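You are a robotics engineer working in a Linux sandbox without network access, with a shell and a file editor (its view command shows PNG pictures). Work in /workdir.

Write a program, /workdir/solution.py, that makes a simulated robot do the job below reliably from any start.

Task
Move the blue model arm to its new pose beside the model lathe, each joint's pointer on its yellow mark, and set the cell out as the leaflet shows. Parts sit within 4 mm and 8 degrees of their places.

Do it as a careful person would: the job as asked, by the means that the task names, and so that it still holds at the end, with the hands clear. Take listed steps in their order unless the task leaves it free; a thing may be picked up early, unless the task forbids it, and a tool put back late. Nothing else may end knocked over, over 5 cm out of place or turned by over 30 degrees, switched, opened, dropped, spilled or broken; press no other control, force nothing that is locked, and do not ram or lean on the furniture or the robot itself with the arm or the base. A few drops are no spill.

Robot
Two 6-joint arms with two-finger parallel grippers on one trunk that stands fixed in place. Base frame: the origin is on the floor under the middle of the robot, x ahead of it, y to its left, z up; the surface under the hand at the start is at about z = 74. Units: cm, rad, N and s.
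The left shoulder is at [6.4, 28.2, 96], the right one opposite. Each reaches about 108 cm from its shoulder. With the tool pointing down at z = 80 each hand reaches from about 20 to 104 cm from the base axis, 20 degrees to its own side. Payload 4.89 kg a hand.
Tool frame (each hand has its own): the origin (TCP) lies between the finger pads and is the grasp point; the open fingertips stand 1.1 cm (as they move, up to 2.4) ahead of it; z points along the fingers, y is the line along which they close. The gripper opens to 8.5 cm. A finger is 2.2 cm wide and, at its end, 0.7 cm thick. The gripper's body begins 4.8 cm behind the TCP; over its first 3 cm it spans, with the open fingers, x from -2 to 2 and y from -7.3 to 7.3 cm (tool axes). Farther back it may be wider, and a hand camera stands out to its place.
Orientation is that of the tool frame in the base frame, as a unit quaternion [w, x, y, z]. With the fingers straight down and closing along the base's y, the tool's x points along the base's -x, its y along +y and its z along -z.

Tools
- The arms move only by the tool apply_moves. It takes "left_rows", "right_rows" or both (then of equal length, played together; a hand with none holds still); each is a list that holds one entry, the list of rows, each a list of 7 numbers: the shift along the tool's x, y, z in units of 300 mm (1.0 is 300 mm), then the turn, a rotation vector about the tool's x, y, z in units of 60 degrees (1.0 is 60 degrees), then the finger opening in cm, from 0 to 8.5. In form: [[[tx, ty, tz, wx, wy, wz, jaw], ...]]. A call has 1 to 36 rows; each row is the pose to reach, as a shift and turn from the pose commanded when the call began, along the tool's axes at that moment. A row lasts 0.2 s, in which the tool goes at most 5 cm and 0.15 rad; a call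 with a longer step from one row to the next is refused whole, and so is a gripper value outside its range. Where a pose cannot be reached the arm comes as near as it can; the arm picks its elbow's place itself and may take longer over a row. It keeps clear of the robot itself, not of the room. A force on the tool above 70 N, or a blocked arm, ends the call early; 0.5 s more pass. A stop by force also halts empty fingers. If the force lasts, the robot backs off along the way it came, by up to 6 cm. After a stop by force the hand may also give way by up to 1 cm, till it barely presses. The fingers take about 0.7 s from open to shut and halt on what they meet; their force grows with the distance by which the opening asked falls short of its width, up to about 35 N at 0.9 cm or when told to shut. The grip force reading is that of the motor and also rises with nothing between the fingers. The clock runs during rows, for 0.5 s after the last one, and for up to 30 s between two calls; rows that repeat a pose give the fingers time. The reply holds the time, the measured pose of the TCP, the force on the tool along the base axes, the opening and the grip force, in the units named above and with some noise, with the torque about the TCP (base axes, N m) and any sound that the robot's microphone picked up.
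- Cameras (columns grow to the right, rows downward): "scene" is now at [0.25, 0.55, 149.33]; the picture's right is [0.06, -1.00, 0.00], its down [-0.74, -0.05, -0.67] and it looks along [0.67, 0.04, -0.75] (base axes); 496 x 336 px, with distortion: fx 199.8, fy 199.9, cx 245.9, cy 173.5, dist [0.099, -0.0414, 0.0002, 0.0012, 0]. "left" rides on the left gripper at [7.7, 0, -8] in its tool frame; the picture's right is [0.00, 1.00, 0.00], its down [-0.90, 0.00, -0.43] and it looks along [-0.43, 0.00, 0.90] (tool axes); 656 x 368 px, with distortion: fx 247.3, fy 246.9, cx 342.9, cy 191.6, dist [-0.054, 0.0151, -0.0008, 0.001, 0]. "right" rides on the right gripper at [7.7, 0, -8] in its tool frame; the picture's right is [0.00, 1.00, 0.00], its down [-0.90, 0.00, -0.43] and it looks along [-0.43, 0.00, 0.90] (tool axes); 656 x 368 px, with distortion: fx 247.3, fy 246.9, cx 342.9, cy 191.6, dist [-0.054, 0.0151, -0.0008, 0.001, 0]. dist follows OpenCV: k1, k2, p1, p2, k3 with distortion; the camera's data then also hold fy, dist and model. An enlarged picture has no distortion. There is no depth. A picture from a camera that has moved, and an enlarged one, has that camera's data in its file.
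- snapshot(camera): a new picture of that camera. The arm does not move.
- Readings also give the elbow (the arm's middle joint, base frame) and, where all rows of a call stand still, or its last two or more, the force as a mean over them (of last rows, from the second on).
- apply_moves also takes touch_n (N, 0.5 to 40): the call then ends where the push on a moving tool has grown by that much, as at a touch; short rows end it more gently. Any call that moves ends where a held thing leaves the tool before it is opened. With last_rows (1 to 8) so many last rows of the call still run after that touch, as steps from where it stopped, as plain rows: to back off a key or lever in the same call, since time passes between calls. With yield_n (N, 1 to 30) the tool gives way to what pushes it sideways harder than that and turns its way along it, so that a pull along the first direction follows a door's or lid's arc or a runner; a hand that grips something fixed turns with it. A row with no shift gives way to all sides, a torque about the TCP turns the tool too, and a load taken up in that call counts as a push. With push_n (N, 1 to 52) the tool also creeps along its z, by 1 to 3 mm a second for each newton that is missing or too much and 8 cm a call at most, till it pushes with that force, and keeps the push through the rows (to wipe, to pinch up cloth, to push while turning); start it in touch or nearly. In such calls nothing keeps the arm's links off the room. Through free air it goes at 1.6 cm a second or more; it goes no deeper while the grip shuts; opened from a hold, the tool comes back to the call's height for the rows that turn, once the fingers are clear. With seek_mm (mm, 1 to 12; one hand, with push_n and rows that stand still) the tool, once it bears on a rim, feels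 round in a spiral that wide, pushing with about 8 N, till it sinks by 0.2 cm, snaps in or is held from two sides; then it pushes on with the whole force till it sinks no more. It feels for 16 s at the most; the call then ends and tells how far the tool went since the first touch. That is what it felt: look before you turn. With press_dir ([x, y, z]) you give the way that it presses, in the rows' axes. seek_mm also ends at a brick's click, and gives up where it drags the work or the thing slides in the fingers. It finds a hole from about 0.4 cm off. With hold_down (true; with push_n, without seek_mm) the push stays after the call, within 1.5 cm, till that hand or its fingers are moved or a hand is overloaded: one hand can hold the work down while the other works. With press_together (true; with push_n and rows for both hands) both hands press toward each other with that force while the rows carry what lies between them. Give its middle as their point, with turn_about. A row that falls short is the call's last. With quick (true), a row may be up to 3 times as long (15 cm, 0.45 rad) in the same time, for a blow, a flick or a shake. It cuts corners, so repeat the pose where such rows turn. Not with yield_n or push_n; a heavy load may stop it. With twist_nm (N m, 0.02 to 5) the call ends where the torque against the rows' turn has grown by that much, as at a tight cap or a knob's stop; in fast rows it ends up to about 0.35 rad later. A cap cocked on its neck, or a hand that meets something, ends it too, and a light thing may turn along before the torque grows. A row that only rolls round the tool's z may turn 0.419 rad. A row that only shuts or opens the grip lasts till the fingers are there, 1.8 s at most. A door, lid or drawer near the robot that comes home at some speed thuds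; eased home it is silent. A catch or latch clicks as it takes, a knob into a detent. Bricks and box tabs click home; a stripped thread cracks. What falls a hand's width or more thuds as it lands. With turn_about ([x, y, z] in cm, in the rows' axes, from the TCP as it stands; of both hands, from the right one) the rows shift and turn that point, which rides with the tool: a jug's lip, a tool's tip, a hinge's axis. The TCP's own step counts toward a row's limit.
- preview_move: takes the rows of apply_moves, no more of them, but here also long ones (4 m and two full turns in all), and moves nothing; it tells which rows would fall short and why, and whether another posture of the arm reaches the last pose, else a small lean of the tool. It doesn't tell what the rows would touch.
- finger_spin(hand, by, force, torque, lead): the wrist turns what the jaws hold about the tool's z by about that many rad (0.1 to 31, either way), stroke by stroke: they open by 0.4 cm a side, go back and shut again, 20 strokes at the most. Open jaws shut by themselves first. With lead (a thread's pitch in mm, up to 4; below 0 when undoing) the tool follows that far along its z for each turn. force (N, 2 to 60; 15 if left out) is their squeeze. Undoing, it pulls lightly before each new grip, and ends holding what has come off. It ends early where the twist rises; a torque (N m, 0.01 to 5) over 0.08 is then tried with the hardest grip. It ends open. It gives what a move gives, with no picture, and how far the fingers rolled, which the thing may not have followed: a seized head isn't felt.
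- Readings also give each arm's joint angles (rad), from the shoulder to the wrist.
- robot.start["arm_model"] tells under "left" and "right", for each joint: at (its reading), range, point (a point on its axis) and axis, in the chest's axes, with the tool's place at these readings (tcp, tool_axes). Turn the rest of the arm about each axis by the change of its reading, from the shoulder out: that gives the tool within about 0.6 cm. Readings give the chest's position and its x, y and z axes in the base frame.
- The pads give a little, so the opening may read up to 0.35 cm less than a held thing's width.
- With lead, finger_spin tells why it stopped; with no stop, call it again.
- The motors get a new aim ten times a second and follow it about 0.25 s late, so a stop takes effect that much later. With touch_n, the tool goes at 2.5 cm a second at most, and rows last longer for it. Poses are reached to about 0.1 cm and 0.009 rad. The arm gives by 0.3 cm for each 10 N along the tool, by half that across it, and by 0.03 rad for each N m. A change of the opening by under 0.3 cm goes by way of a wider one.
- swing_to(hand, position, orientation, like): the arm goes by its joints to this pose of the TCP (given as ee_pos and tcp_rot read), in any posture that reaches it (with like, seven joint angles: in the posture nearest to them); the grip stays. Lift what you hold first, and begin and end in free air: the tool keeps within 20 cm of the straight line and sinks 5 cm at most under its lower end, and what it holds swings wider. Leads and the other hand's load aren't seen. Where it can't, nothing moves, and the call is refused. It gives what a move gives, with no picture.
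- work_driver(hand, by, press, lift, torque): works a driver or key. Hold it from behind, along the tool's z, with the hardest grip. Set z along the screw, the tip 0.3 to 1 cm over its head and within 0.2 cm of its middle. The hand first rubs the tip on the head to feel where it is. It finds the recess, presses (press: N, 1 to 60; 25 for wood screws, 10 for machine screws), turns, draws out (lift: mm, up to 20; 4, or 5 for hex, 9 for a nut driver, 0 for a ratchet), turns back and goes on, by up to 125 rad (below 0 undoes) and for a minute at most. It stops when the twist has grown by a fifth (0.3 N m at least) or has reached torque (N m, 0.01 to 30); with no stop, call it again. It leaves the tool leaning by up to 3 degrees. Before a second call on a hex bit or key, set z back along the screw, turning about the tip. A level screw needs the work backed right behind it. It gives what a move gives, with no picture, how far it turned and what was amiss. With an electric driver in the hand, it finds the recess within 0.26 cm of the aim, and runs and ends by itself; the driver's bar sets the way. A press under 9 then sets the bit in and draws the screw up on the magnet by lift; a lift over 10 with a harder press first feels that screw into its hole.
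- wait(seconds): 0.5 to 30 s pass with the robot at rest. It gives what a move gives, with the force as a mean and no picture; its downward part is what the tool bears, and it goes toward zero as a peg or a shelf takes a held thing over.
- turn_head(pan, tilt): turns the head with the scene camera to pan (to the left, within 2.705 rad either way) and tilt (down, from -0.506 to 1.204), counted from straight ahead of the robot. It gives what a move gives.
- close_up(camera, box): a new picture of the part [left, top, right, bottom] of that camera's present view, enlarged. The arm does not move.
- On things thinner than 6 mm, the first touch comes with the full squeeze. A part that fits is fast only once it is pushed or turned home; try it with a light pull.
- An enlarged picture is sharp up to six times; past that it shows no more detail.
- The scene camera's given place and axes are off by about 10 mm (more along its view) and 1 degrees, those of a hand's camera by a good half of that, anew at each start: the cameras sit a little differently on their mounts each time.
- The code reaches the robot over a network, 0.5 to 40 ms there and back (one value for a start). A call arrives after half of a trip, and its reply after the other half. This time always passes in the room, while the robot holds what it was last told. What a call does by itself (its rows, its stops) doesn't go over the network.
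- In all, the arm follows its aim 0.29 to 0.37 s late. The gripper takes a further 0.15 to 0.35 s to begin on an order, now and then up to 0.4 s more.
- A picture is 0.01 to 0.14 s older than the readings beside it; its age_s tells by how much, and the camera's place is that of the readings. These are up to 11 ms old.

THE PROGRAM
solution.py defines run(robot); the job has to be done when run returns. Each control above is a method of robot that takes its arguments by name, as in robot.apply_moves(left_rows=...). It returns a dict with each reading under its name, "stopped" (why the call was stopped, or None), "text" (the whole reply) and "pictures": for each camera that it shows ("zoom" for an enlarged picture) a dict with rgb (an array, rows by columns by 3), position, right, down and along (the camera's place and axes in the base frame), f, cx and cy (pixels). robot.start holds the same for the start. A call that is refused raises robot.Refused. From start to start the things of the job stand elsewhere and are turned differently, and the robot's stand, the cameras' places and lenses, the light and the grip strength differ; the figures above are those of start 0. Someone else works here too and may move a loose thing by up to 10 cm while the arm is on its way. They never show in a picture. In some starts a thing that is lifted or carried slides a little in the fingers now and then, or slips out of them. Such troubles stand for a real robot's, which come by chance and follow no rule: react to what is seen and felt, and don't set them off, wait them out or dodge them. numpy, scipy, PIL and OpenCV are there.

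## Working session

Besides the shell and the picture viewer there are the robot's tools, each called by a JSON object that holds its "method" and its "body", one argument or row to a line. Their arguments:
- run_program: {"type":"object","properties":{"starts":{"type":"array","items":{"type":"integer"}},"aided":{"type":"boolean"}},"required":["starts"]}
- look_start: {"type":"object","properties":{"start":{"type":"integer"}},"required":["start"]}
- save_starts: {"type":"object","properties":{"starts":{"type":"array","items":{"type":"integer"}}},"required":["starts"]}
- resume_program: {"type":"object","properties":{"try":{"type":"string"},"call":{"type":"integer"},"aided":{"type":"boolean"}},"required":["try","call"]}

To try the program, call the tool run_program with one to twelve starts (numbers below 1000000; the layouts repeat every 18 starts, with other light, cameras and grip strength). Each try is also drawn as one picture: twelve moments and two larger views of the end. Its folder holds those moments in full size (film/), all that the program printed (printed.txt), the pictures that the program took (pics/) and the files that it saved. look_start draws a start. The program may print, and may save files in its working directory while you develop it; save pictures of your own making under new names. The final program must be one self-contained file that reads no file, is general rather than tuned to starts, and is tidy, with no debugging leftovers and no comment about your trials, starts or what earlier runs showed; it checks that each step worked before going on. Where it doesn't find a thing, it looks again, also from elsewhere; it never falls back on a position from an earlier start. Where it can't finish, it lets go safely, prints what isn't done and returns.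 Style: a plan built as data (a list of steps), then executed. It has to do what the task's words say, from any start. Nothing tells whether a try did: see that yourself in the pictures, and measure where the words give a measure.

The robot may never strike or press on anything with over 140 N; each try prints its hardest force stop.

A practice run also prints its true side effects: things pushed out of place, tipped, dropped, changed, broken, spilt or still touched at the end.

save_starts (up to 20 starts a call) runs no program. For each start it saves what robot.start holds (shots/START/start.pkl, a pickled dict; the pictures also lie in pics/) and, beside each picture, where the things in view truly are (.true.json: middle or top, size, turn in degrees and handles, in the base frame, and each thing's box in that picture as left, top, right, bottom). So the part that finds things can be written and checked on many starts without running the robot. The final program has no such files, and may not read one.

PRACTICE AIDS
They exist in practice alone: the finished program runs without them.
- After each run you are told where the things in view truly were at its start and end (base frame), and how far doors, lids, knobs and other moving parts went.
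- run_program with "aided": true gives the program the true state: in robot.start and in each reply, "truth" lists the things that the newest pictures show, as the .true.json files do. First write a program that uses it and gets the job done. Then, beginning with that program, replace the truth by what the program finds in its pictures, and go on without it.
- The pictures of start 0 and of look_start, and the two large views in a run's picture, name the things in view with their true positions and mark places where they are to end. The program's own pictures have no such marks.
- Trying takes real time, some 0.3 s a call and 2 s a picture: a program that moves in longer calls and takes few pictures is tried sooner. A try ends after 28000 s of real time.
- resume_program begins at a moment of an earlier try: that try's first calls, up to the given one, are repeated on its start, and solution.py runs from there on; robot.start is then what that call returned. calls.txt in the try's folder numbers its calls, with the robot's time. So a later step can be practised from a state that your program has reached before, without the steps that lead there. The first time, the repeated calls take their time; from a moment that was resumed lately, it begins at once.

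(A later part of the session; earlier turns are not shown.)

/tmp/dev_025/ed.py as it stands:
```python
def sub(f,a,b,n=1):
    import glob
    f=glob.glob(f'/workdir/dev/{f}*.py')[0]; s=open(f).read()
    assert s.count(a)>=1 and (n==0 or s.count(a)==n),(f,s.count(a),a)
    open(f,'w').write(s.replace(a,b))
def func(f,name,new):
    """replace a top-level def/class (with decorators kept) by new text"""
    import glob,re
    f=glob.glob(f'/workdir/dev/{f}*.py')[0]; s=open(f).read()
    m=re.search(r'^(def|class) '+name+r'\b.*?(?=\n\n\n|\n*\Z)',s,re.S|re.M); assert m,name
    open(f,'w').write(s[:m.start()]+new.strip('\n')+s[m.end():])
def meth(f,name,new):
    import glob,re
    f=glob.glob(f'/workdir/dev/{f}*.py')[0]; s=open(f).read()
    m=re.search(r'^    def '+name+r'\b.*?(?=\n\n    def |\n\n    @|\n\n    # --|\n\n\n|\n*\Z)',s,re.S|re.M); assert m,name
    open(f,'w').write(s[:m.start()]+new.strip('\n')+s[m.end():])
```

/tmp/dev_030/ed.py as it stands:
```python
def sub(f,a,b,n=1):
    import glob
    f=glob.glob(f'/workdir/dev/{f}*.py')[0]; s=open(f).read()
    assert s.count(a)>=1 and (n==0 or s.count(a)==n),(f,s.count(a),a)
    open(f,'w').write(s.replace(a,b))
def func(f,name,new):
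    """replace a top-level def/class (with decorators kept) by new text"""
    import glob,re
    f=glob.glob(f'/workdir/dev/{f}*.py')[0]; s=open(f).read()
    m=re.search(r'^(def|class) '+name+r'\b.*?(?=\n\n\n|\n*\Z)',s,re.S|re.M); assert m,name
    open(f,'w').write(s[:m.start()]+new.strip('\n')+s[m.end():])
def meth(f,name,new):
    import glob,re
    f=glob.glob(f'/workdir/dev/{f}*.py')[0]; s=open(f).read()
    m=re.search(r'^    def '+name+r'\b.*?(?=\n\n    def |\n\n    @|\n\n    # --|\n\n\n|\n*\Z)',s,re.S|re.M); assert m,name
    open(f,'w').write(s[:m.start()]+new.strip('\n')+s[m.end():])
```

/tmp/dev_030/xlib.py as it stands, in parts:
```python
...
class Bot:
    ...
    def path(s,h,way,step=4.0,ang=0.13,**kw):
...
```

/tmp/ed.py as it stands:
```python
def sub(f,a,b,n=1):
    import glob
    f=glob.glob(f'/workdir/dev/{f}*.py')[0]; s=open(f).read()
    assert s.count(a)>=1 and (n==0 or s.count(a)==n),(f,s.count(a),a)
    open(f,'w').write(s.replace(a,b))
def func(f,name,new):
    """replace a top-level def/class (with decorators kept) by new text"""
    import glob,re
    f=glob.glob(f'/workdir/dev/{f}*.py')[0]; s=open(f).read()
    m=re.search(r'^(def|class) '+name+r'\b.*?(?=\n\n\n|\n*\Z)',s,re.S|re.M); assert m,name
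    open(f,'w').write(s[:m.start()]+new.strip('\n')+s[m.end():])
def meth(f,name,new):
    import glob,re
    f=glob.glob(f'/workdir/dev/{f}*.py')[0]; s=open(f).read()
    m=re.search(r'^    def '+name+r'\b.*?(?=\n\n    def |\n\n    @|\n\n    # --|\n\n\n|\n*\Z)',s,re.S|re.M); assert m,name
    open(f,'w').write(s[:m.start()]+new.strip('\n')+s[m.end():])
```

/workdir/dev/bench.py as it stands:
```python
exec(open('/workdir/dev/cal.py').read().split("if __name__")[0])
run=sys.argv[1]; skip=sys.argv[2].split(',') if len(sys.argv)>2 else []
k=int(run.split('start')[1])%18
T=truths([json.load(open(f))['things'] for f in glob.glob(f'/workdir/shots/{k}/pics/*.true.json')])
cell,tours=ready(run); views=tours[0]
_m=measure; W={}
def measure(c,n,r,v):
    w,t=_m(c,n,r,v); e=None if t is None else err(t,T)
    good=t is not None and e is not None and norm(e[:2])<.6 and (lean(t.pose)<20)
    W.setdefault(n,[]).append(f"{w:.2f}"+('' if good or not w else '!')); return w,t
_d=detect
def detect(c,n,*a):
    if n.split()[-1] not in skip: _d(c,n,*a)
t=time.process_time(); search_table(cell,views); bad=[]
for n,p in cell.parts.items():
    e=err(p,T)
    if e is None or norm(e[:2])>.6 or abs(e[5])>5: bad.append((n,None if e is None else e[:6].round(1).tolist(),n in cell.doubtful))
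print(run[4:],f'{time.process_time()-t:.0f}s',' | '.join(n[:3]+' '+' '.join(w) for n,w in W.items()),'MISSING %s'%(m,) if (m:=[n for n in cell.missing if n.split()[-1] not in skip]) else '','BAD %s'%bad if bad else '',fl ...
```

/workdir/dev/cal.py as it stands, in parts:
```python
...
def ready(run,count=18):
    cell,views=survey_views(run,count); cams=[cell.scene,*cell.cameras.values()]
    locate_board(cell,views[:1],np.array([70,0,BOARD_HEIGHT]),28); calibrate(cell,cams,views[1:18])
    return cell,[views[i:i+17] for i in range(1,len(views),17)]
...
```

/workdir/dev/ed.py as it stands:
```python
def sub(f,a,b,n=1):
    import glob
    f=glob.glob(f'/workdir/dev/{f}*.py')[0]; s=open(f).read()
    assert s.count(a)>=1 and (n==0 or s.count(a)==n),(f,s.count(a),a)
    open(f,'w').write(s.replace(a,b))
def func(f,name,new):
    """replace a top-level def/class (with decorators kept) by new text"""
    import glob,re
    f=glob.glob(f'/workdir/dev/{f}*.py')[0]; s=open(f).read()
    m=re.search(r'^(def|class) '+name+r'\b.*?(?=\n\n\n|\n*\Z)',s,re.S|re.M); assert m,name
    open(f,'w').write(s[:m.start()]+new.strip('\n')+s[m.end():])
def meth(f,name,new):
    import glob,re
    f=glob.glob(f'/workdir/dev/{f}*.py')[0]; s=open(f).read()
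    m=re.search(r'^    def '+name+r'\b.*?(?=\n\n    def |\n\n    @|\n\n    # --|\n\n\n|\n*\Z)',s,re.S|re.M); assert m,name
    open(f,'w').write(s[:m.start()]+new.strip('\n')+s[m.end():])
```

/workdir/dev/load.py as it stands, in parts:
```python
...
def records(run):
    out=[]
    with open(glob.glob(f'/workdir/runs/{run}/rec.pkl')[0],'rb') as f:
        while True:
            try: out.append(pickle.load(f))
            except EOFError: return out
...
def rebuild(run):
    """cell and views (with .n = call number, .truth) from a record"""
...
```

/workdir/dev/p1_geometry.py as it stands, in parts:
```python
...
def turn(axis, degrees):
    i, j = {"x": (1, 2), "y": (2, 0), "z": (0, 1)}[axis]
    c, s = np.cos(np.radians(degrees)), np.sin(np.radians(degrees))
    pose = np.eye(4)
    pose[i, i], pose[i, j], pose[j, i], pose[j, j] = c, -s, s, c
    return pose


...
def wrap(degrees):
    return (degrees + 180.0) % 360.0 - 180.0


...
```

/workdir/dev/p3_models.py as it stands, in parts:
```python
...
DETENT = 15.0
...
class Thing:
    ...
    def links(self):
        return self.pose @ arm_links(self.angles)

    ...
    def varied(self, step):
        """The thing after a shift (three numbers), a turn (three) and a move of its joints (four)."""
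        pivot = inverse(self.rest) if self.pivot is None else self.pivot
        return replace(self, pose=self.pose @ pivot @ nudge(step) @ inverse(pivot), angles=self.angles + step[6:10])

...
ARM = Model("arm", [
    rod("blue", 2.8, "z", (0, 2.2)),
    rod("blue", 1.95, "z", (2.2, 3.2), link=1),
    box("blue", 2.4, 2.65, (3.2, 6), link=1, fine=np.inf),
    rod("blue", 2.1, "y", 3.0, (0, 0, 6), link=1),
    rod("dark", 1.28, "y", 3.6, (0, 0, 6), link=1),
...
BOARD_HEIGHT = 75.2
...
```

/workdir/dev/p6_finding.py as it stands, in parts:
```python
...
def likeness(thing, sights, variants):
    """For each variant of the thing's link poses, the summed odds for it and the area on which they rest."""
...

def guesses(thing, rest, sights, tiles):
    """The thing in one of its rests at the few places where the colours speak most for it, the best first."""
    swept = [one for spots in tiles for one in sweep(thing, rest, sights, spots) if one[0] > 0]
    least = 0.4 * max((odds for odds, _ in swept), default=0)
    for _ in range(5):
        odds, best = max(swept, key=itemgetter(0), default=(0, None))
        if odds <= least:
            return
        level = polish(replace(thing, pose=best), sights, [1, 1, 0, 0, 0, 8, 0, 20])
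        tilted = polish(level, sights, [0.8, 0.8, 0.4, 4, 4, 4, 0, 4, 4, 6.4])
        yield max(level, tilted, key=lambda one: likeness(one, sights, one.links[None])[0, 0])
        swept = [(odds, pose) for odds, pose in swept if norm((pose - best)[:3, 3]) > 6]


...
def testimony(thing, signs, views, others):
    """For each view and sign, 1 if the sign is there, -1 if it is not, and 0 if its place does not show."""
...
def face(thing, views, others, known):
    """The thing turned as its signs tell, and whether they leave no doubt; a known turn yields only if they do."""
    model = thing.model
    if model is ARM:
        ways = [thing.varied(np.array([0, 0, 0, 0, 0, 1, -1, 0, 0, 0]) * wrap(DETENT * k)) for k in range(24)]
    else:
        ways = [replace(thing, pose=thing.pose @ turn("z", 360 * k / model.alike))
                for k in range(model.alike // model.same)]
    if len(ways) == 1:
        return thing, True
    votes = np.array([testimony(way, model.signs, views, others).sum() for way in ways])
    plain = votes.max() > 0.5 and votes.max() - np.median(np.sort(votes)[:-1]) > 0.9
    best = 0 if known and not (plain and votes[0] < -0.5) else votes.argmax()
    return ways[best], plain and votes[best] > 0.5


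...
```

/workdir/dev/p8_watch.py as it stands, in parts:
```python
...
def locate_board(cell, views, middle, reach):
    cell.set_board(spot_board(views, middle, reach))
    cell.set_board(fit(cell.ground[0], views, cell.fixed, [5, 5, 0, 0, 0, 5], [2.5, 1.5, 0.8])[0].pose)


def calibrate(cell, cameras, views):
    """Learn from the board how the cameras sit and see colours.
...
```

```bash
cd /workdir && python3 - <<'EOF'
exec(open('/workdir/dev/ed.py').read())
sub('p6','''def guesses(''','''def lookalikes(thing):
    """The thing in each of those turns that have much the same outline, but are not quite the same."""
    model = thing.model
    return [replace(thing, pose=thing.pose @ turn("z", 360 * k / model.alike)) for k in range(model.alike // model.same)]


def guesses(''')
sub('p6','''        yield max(level, tilted, key=lambda one: likeness(one, sights, one.links[None])[0, 0])
''','''        yield from lookalikes(max(level, tilted, key=lambda one: likeness(one, sights, one.links[None])[0, 0]))
''')
sub('p6','''    model = thing.model
    if model is ARM:
        ways = [thing.varied(np.array([0, 0, 0, 0, 0, 1, -1, 0, 0, 0]) * wrap(DETENT * k)) for k in range(24)]
    else:
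        ways = [replace(thing, pose=thing.pose @ turn("z", 360 * k / model.alike))
                for k in range(model.alike // model.same)]
''','''    if thing.model is ARM:
        ways = [thing.varied(np.array([0, 0, 0, 0, 0, 1, -1, 0, 0, 0]) * wrap(DETENT * k)) for k in range(24)]
    else:
        ways = lookalikes(thing)
''')
sub('p6','testimony(way, model.signs, views','testimony(way, thing.model.signs, views')
sub('p6','''    model = thing.model
    return [replace(thing, pose=thing.pose @ turn("z", 360 * k / model.alike)) for k in range(model.alike // model.same)]
''','''    alike, same = thing.model.alike, thing.model.same
    return [replace(thing, pose=thing.pose @ turn("z", 360 * k / alike)) for k in range(alike // same)]
''')
s=open('dev/bench.py').read()
s=s.replace("cell,tours=ready(run); views=tours[0]","""if os.path.exists(f'/workdir/runs/{run}/rec.pkl'):
    rec=records(run); cut=[i for i,r in enumerate(rec) if r[0]=='close_up'][17]; records=lambda run: rec[:cut+1]
    cell,views=rebuild(run); locate_board(cell,views[:1],np.array([70,0,BOARD_HEIGHT]),28); views=views[1:]
    calibrate(cell,[cell.scene,*cell.cameras.values()],views)
else:
    cell,tours=ready(run); views=tours[0]""")
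open('dev/bench.py','w').write(s)
EOF
awk 'length>120 {print FILENAME": "FNR}' dev/p[0-9]_*.py
(for r in 034_start231 034_start227 034_start225 033_start218 032_start200 034_start222; do echo $r drill; echo $r drill,station,plinth; done | OMP_NUM_THREADS=1 xargs -P 2 -L 1 python3 dev/bench.py > /tmp/b2.txt 2>&1; echo done >> /tmp/b2.txt
ls runs | grep -E '^03[01]' | OMP_NUM_THREADS=1 xargs -P 2 -n 1 python3 dev/bench.py > /tmp/b3.txt 2>&1; echo done >> /tmp/b3.txt) > /dev/null 2>&1 &
sleep 570; cat /tmp/b2.txt
```

```text
start231 107s arm 0.60 | fir 0.67 0.00 0.56! 0.48! | sec 0.75 0.56! 0.52! | mag 0.00 0.00 0.00 0.00 0.00 0.00 0.00 0.00 0.00 0.00 MISSING ['magazine'] 
start231 146s arm 0.60 | fir 0.67 0.00 0.56! 0.48! | sec 0.75 0.56! 0.52! | sta 0.00 0.00 0.00 0.00 0.00 0.00 0.83 | pli 0.00 0.00 0.00 0.00 0.00 0.00 0.00 0.00 0.83 | mag 0.00 0.00 0.00 0.00 0.00 0.00 MISSING ['magazine'] 
start227 95s arm 0.62 | fir 0.72 0.00 0.00 0.44! 0.57! | sec 0.82 | sta 0.44 0.66 | pli 0.00 0.00 0.00 0.00 0.79 | mag 0.00 0.00 0.00 0.00 MISSING ['magazine'] 
start227 91s arm 0.62 | fir 0.72 0.00 0.00 0.44! 0.57! | sec 0.82 | mag 0.00 0.00 0.00 0.00 0.00 0.00 0.00 0.00 MISSING ['magazine'] 
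start225 132s arm 0.62 | fir 0.67 0.00 0.00 0.48! 0.46! | sec 0.70 0.50! 0.46! | sta 0.00 0.00 0.00 0.00 0.51 0.72 | pli 0.00 0.00 0.00 0.00 0.74 | mag 0.00 0.00 0.00 0.00 0.79  
start225 105s arm 0.62 | fir 0.67 0.00 0.00 0.48! 0.46! | sec 0.70 0.50! 0.46! | mag 0.00 0.00 0.00 0.00 0.00 0.00 0.00 0.00 0.79  
start218 99s arm 0.59 | fir 0.61 0.62 0.42! 0.47! 0.45! 0.41! | sec 0.61 0.47! 0.41! | mag 0.00 0.00 0.00 0.00 0.00 0.00 0.00 0.00 MISSING ['magazine'] 
start218 108s arm 0.59 | fir 0.61 0.62 0.42! 0.47! 0.45! 0.41! | sec 0.61 0.47! 0.41! | sta 0.00 0.00 0.00 0.00 0.92 | pli 0.80 | mag 0.00 0.00 0.00 0.00 MISSING ['magazine'] 
start200 73s arm 0.69 | fir 0.75 | sec 0.75 0.54! 0.49! | mag 0.00 0.00 0.00 0.00 0.00 0.00 MISSING ['magazine'] 
start200 93s arm 0.69 | fir 0.75 | sec 0.75 0.54! 0.49! | sta 0.00 0.00 0.00 0.00 0.00 0.00 0.93 | pli 0.89 | mag 0.00 0.00 0.00 0.00 MISSING ['magazine'] 
```

```bash
sleep 575; cat /tmp/b2.txt | tail -3
```

```text
start222 79s arm 0.60 | fir 0.68 0.00 0.00 0.50! 0.42! | sec 0.71 0.49! 0.45! | mag 0.00 0.00 0.00 0.00 0.00 0.00 0.00 0.00 MISSING ['magazine'] 
start222 121s arm 0.60 | fir 0.68 0.00 0.00 0.50! 0.42! | sec 0.71 0.49! 0.45! | sta 0.00 0.00 0.00 0.00 0.00 0.00 | pli 0.00 0.00 0.00 0.00 0.00 0.00 0.00 0.00 0.78 | mag 0.00 0.00 0.00 0.00 0.00 0.00 MISSING ['magazine', 'station'] 
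done
```

```bash
for i in $(seq 57); do grep -q '^done' /tmp/b3.txt && break; sleep 10; done; sed 's/ 0\.[0-9][0-9]!//g; s/ 0\.00//g' /tmp/b3.txt
```

```text
start124 35s dri 0.82 | arm 0.76 | fir 0.76 | sec 0.76 | sta 0.64 0.95 | pli 0.84 | mag 0.77  
start125 71s dri 0.89 | arm 0.69 | fir 0.67 | sec 0.70 | sta 0.64 0.88 | pli 0.84 | mag 0.71  
start126 38s dri 0.93 | arm 0.78 | fir 0.80 | sec 0.80 | sta 0.66 | pli 0.85 | mag 0.81  
start127 44s dri 0.75 | arm 0.71 | fir 0.82 | sec 0.78 | sta 0.88 | pli 0.88 | mag 0.72  
start128 59s dri 0.88 | arm 0.72 | fir 0.72 | sec 0.69 | sta 0.93 | pli 0.88 | mag 0.75  
start129 71s dri 0.83 | arm 0.75 | fir 0.75 | sec 0.74 | sta 0.59 0.91 | pli 0.89 | mag 0.81  
start130 54s dri 0.91 | arm 0.68 | fir 0.76 | sec 0.64 | sta 0.91 | pli 0.81 | mag 0.81  
start131 37s dri 0.92 | arm 0.78 | fir 0.77 | sec 0.78 | sta 0.93 | pli 0.89 | mag 0.82  
start132 56s dri 0.83 | arm 0.76 | fir 0.76 | sec 0.74 | sta 0.87 | pli 0.87 | mag 0.85  
start133 71s dri 0.88 | arm 0.71 | fir 0.72 | sec 0.75 | sta 0.57 0.88 | pli 0.90 | mag 0.80  
start134 48s dri 0.87 | arm 0.71 | fir 0.81 | sec 0.78 | sta 0.63 0.89 | pli 0.81 | mag 0.79  
start136 34s dri 0.86 | arm 0.77 | fir 0.81 | sec 0.79 | sta 0.87 | pli 0.85 | mag 0.83  
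start135 66s dri 0.80 | arm 0.68 | fir 0.68 | sec 0.77 | sta 0.58 0.84 | pli 0.85 | mag 0.77  
start137 41s dri 0.90 | arm 0.77 | fir 0.84 | sec 0.85 | sta 0.65 0.90 | pli 0.82 | mag 0.80  
start138 44s dri 0.90 | arm 0.75 | fir 0.84 | sec 0.79 | sta 0.62 0.89 | pli 0.88 | mag 0.80  
start139 41s dri 0.89 | arm 0.73 | fir 0.78 | sec 0.82 | sta 0.88 | pli 0.83 | mag 0.82  
start141 53s dri 0.77 | arm 0.74 | fir 0.80 | sec 0.68 | sta 0.87 | pli 0.80 | mag 0.76  
start140 92s dri 0.85 | arm 0.76 | fir 0.71 | sec 0.72 | sta 0.70 | pli 0.77 | mag 0.61 0.62  BAD [('magazine', [0.0, -0.0, 0.0, 0.0, 0.0, 32.1], False)]
start142 42s dri 0.81 | arm 0.75 | fir 0.80 | sec 0.85 | sta 0.61 0.89 | pli 0.89 | mag 0.82  
start143 57s dri 0.84 | arm 0.72 | fir 0.72 | sec 0.80 | sta 0.60 0.83 | pli 0.90 | mag 0.75  
start144 69s dri 0.90 | arm 0.75 | fir 0.78 | sec 0.69 | sta | pli 0.88 | mag 0.81 MISSING ['station'] 
start145 44s dri 0.82 | arm 0.74 | fir 0.76 | sec 0.73 | sta 0.91 | pli 0.90 | mag 0.85  
start146 33s dri 0.89 | arm 0.79 | fir 0.81 | sec 0.76 | sta 0.94 | pli 0.90 | mag 0.87  
start147 57s dri 0.86 | arm 0.78 | fir 0.75 | sec 0.71 | sta 0.59 0.90 | pli 0.84 | mag 0.87  
done
```

```bash
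cd /workdir && ls && ls dev && cat build.sh && cat dev/p6_finding.py && cat dev/bench.py
```

```text
__pycache__
build.sh
dev
pics
runs
shots
solution.py
start0
b1.py
b2.py
b3.py
bench.py
cal.py
cal2.py
dbg.py
ed.py
final_v1.py
final_v2.py
fitcore.py
lg.sh
load.py
mont.py
p1_geometry.py
p2_solids.py
p3_models.py
p4_robot.py
p5_vision.py
p6_finding.py
p7_cell.py
p8_watch.py
p9_job.py
par.sh
rect.py
resume.py
slips.py
sm.sh
smoke.py
st.py
tail.py
topple.py
tr.py
x1.py
x2.py
x2lib.py
x3.py
xlib.py
zm.py
#!/bin/bash
# ./build.sh [extra dev files]  -> solution.py
cd /workdir; cat dev/p[0-9]_*.py "$@" > solution.py; python3 -m py_compile solution.py && wc -l solution.py

# ---------------------------------------------------------------- finding things by their colours

# A tone's three shades: how much redder than blue, less green than both, and brighter it is than the board.
SHADES = np.float32([[1, 0, -1], [0.5, -1, 0.5], [1 / 3, 1 / 3, 1 / 3]]).T
COLOURS = {     # the shades of each colour, and how far they stray
    "table": ((0.30, 0.035, -0.50), (0.06, 0.025, 0.22)),
    "board": ((0.00, 0.00, -0.05), (0.03, 0.015, 0.17)),
    "light": ((0.03, 0.00, -0.25), (0.06, 0.02, 0.35)),
    "grey": ((-0.03, 0.01, -0.55), (0.06, 0.02, 0.33)),
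    "dark": ((-0.12, 0.04, -0.85), (0.09, 0.03, 0.33)),
    "blue": ((-0.72, 0.08, -0.75), (0.25, 0.05, 0.36)),
    "yellow": ((1.05, -0.33, -0.45), (0.35, 0.17, 0.36)),
}


def palette(model):
    return [list(COLOURS).index(solid.colour) for solid in model.solids]


class Sight:
    """How strongly each pixel of a view speaks for each colour, against what is known to lie there."""

    def __init__(self, view, ground, others):
        self.view = view
        shades = (view.tone[::LATTICE, ::LATTICE] - view.camera.white) @ SHADES
        likely = np.array([np.log((1 + norm((shades - mean) / stray) ** 2 / 4) ** -3 / np.prod(stray))
                           for mean, stray in COLOURS.values()])
        ends, free = view.lattice
        parts = np.array([thing.body.reached(view.eye, ends) for thing in (*ground, *others)])
        parts = parts.reshape(-1, *shades.shape[:2])
        backdrop = likely[:5].max(0)
        for thing, here in zip((*ground, *others), (parts == parts.min(0)) & (parts < 1)):
            known = likely[:, here][palette(thing.model)].max(0)
            backdrop[here] = known if thing in ground else np.maximum(known, backdrop[here])
        self.odds = (likely - backdrop).clip(-2, 2)
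        self.depth = np.pad((FAR * parts.min(0).clip(max=1) + 1)[1:-1, 1:-1], 1) * free.reshape(backdrop.shape)

    def at(self, seen, colours):
        """The odds for these colours at points in the camera's frame, and which of the points show."""
        pixels = (self.view.project(seen) / LATTICE + 0.5).astype(int)
        row, column = pixels[..., 1].clip(0, len(self.depth) - 1), pixels[..., 0].clip(0, len(self.depth[0]) - 1)
        shown = (self.depth[row, column] > seen[..., 2]) & (seen[..., 2] > 1)
        return self.odds[colours, row, column] * shown, shown


def facets(thing, eye):
    """Points evenly spread over what the eye sees of a thing: points, colours, links and the area of each."""
    body = thing.body
    ticks = spread(-1.1 * body.radius, 1.1 * body.radius, np.clip(body.radius / 11, 0.3, 0.8))
    plane = np.linalg.svd([body.middle - eye])[2][1:]
    rays = body.middle - eye + grid(ticks, ticks) @ turn("z", 27)[:2, :2] @ plane
    parts = body.entries(eye, eye + rays)
    hit = np.isfinite(parts.min(0))
    colours, links = np.array([palette(thing.model), [s.link for s in thing.model.solids]])[:, parts.argmin(0)[hit]]
    return eye + parts.min(0)[hit, None] * rays[hit], colours, links, (ticks[1] - ticks[0]) ** 2


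def likeness(thing, sights, variants):
    """For each variant of the thing's link poses, the summed odds for it and the area on which they rest."""
    moves = variants @ np.linalg.inv(thing.links)
    sums = np.zeros((2, len(variants)))
    for sight in sights:
        points, colours, links, area = facets(thing, sight.view.eye)
        for link in np.unique(links):
            seen = carry(inverse(sight.view.pose) @ moves[:, link], points[links == link])
            sums += area * np.sum(sight.at(seen, colours[links == link]), -1)
    return sums


def sweep(thing, rest, sights, spots):
    """The odds for a thing in one of its rests, and its pose, in each turn on some spots that lie close together."""
    colour = palette(thing.model)[0]
    feet = [sight.at(carry(inverse(sight.view.pose), spots + [0, 0, 0.6]), colour)[0] for sight in sights]
    spots = spots[np.sum(feet, 0) > 0]
    for yaw in range(0, 360 // thing.model.alike, 15) if len(spots) else ():
        trial = replace(thing, pose=shift(*spots.mean(0)) @ turn("z", yaw) @ rest)
        variants = np.tile(trial.links, (len(spots), 1, 1, 1))
        variants[:, :, :3, 3] += (spots - spots.mean(0))[:, None]
        yield from zip(likeness(trial, sights, variants)[0], variants[:, 0])


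def polish(thing, sights, slack):
    """Move a thing, by about slack, to where the colours bear it out best."""
    slack = thing.freedom(slack)
    chance = np.random.default_rng(0)
    for scale in np.geomspace(1, 0.2, 6):
        steps = scale * slack * chance.normal(size=(30 * np.count_nonzero(slack), 10))
        odds = likeness(thing, sights, np.array([thing.varied(step).links for step in steps]))[0]
        thing = thing.varied(steps[np.argsort(-odds)[:6]].mean(0))
    return thing


def lookalikes(thing):
    """The thing in each of those turns that have much the same outline, but are not quite the same."""
    alike, same = thing.model.alike, thing.model.same
    return [replace(thing, pose=thing.pose @ turn("z", 360 * k / alike)) for k in range(alike // same)]


def guesses(thing, rest, sights, tiles):
    """The thing in one of its rests at the few places where the colours speak most for it, the best first."""
    swept = [one for spots in tiles for one in sweep(thing, rest, sights, spots) if one[0] > 0]
    least = 0.4 * max((odds for odds, _ in swept), default=0)
    for _ in range(5):
        odds, best = max(swept, key=itemgetter(0), default=(0, None))
        if odds <= least:
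            return
        level = polish(replace(thing, pose=best), sights, [1, 1, 0, 0, 0, 8, 0, 20])
        tilted = polish(level, sights, [0.8, 0.8, 0.4, 4, 4, 4, 0, 4, 4, 6.4])
        yield from lookalikes(max(level, tilted, key=lambda one: likeness(one, sights, one.links[None])[0, 0]))
        swept = [(odds, pose) for odds, pose in swept if norm((pose - best)[:3, 3]) > 6]


def bend(arm, joint, views, others):
    """The model arm with a joint turned, even far, to where the edges of the limb beyond it are plainly found."""
    limb = replace(arm, model=replace(ARM, solids=[solid for solid in ARM.solids if solid.link == max(joint + 1, 2)]))
    turning = np.arange(len(JOINTS)) == joint
    best = 0.55
    for angle in sorted(range(-64, 65, 8), key=abs):
        trial, counts = fit(replace(limb, angles=limb.angles + turning * angle), views, others,
                            [0.15, 0.15, 0.1, 0, 0, 0, *(5 * turning)], [0.5, 0.25, 0.12])
        if support(counts) > best + 0.02:
            best, arm = support(counts), replace(arm, angles=trial.angles)
    return arm


def testimony(thing, signs, views, others):
    """For each view and sign, 1 if the sign is there, -1 if it is not, and 0 if its place does not show."""
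    points = np.array([carry(thing.links[sign.link], [sign.on, sign.beside]) for sign in signs]).reshape(-1, 3)
    votes = []
    for view in views:
        shown = view.shows(points, others) & ~thing.body.hides(view.eye, points + 0.005 * (view.eye - points), -0.03)
        tones = view.tones(points)
        contrast = dot(tones[::2] - tones[1::2], np.array([sign.differs for sign in signs]))
        votes.append((contrast - 1).clip(-1, 1) * shown[::2] * shown[1::2])
    return np.array(votes)


def face(thing, views, others, known):
    """The thing turned as its signs tell, and whether they leave no doubt; a known turn yields only if they do."""
    if thing.model is ARM:
        ways = [thing.varied(np.array([0, 0, 0, 0, 0, 1, -1, 0, 0, 0]) * wrap(DETENT * k)) for k in range(24)]
    else:
        ways = lookalikes(thing)
    if len(ways) == 1:
        return thing, True
    votes = np.array([testimony(way, thing.model.signs, views, others).sum() for way in ways])
    plain = votes.max() > 0.5 and votes.max() - np.median(np.sort(votes)[:-1]) > 0.9
    best = 0 if known and not (plain and votes[0] < -0.5) else votes.argmax()
    return ways[best], plain and votes[best] > 0.5


def dial_ring(arm, joint, angles):
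    """The points that a joint's pointer would point at, at these angles, on either side of the arm."""
    links = np.array([arm_links(np.where(np.arange(4) == joint, angle, arm.angles))[joint + 1] for angle in angles])
    return carry(arm.pose @ links, np.multiply(DIALS[joint], [(1, 1, 1), (1, -1, 1)])).reshape(-1, 3)


def read_dial(arm, joint, view, others):
    """The angle of the detent at which a joint's yellow mark stands, or None if the view does not show it plainly."""
    if joint:
        hub = replace(ARM, solids=[solid for solid in ARM.solids if solid.link == joint][-2:])
        arm = replace(fit(replace(arm, model=hub), [view], others, [0.15] * 3, [0.25, 0.15, 0.1])[0], model=ARM)
    angles = np.arange(-180.0, 180)
    points = dial_ring(arm, joint, angles)
    shown = view.shows(points, others) & ~arm.body.hides(view.eye, points + 0.005 * (view.eye - points), -0.03)
    redness = (view.tones(points) - view.camera.white) @ SHADES[:, 0]
    yellow = (shown & (redness > 0.35)).reshape(-1, 2).any(1)
    if not 6 <= yellow.sum() <= 36:
        return None
    middle = np.exp(1j * np.radians(angles[yellow])).mean()
    angle = np.angle(middle, deg=True)
    detent = DETENT * round(angle / DETENT)
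    whole = shown.reshape(-1, 2).any(1)[np.abs(wrap(angles - angle)) < 20].all()
    return detent if whole and abs(middle) > 0.97 and abs(angle - detent) < DETENT / 3 else None
exec(open('/workdir/dev/cal.py').read().split("if __name__")[0])
run=sys.argv[1]; skip=sys.argv[2].split(',') if len(sys.argv)>2 else []
k=int(run.split('start')[1])%18
T=truths([json.load(open(f))['things'] for f in glob.glob(f'/workdir/shots/{k}/pics/*.true.json')])
if os.path.exists(f'/workdir/runs/{run}/rec.pkl'):
    rec=records(run); cut=[i for i,r in enumerate(rec) if r[0]=='close_up'][17]; records=lambda run: rec[:cut+1]
    cell,views=rebuild(run); locate_board(cell,views[:1],np.array([70,0,BOARD_HEIGHT]),28); views=views[1:]
    calibrate(cell,[cell.scene,*cell.cameras.values()],views)
else:
    cell,tours=ready(run); views=tours[0]
_m=measure; W={}
def measure(c,n,r,v):
    w,t=_m(c,n,r,v); e=None if t is None else err(t,T)
    good=t is not None and e is not None and norm(e[:2])<.6 and (lean(t.pose)<20)
    W.setdefault(n,[]).append(f"{w:.2f}"+('' if good or not w else '!')); return w,t
_d=detect
def detect(c,n,*a):
    if n.split()[-1] not in skip: _d(c,n,*a)
t=time.process_time(); search_table(cell,views); bad=[]
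for n,p in cell.parts.items():
    e=err(p,T)
    if e is None or norm(e[:2])>.6 or abs(e[5])>5: bad.append((n,None if e is None else e[:6].round(1).tolist(),n in cell.doubtful))
print(run[4:],f'{time.process_time()-t:.0f}s',' | '.join(n[:3]+' '+' '.join(w) for n,w in W.items()),'MISSING %s'%(m,) if (m:=[n for n in cell.missing if n.split()[-1] not in skip]) else '','BAD %s'%bad if bad else '',flush=True)
```

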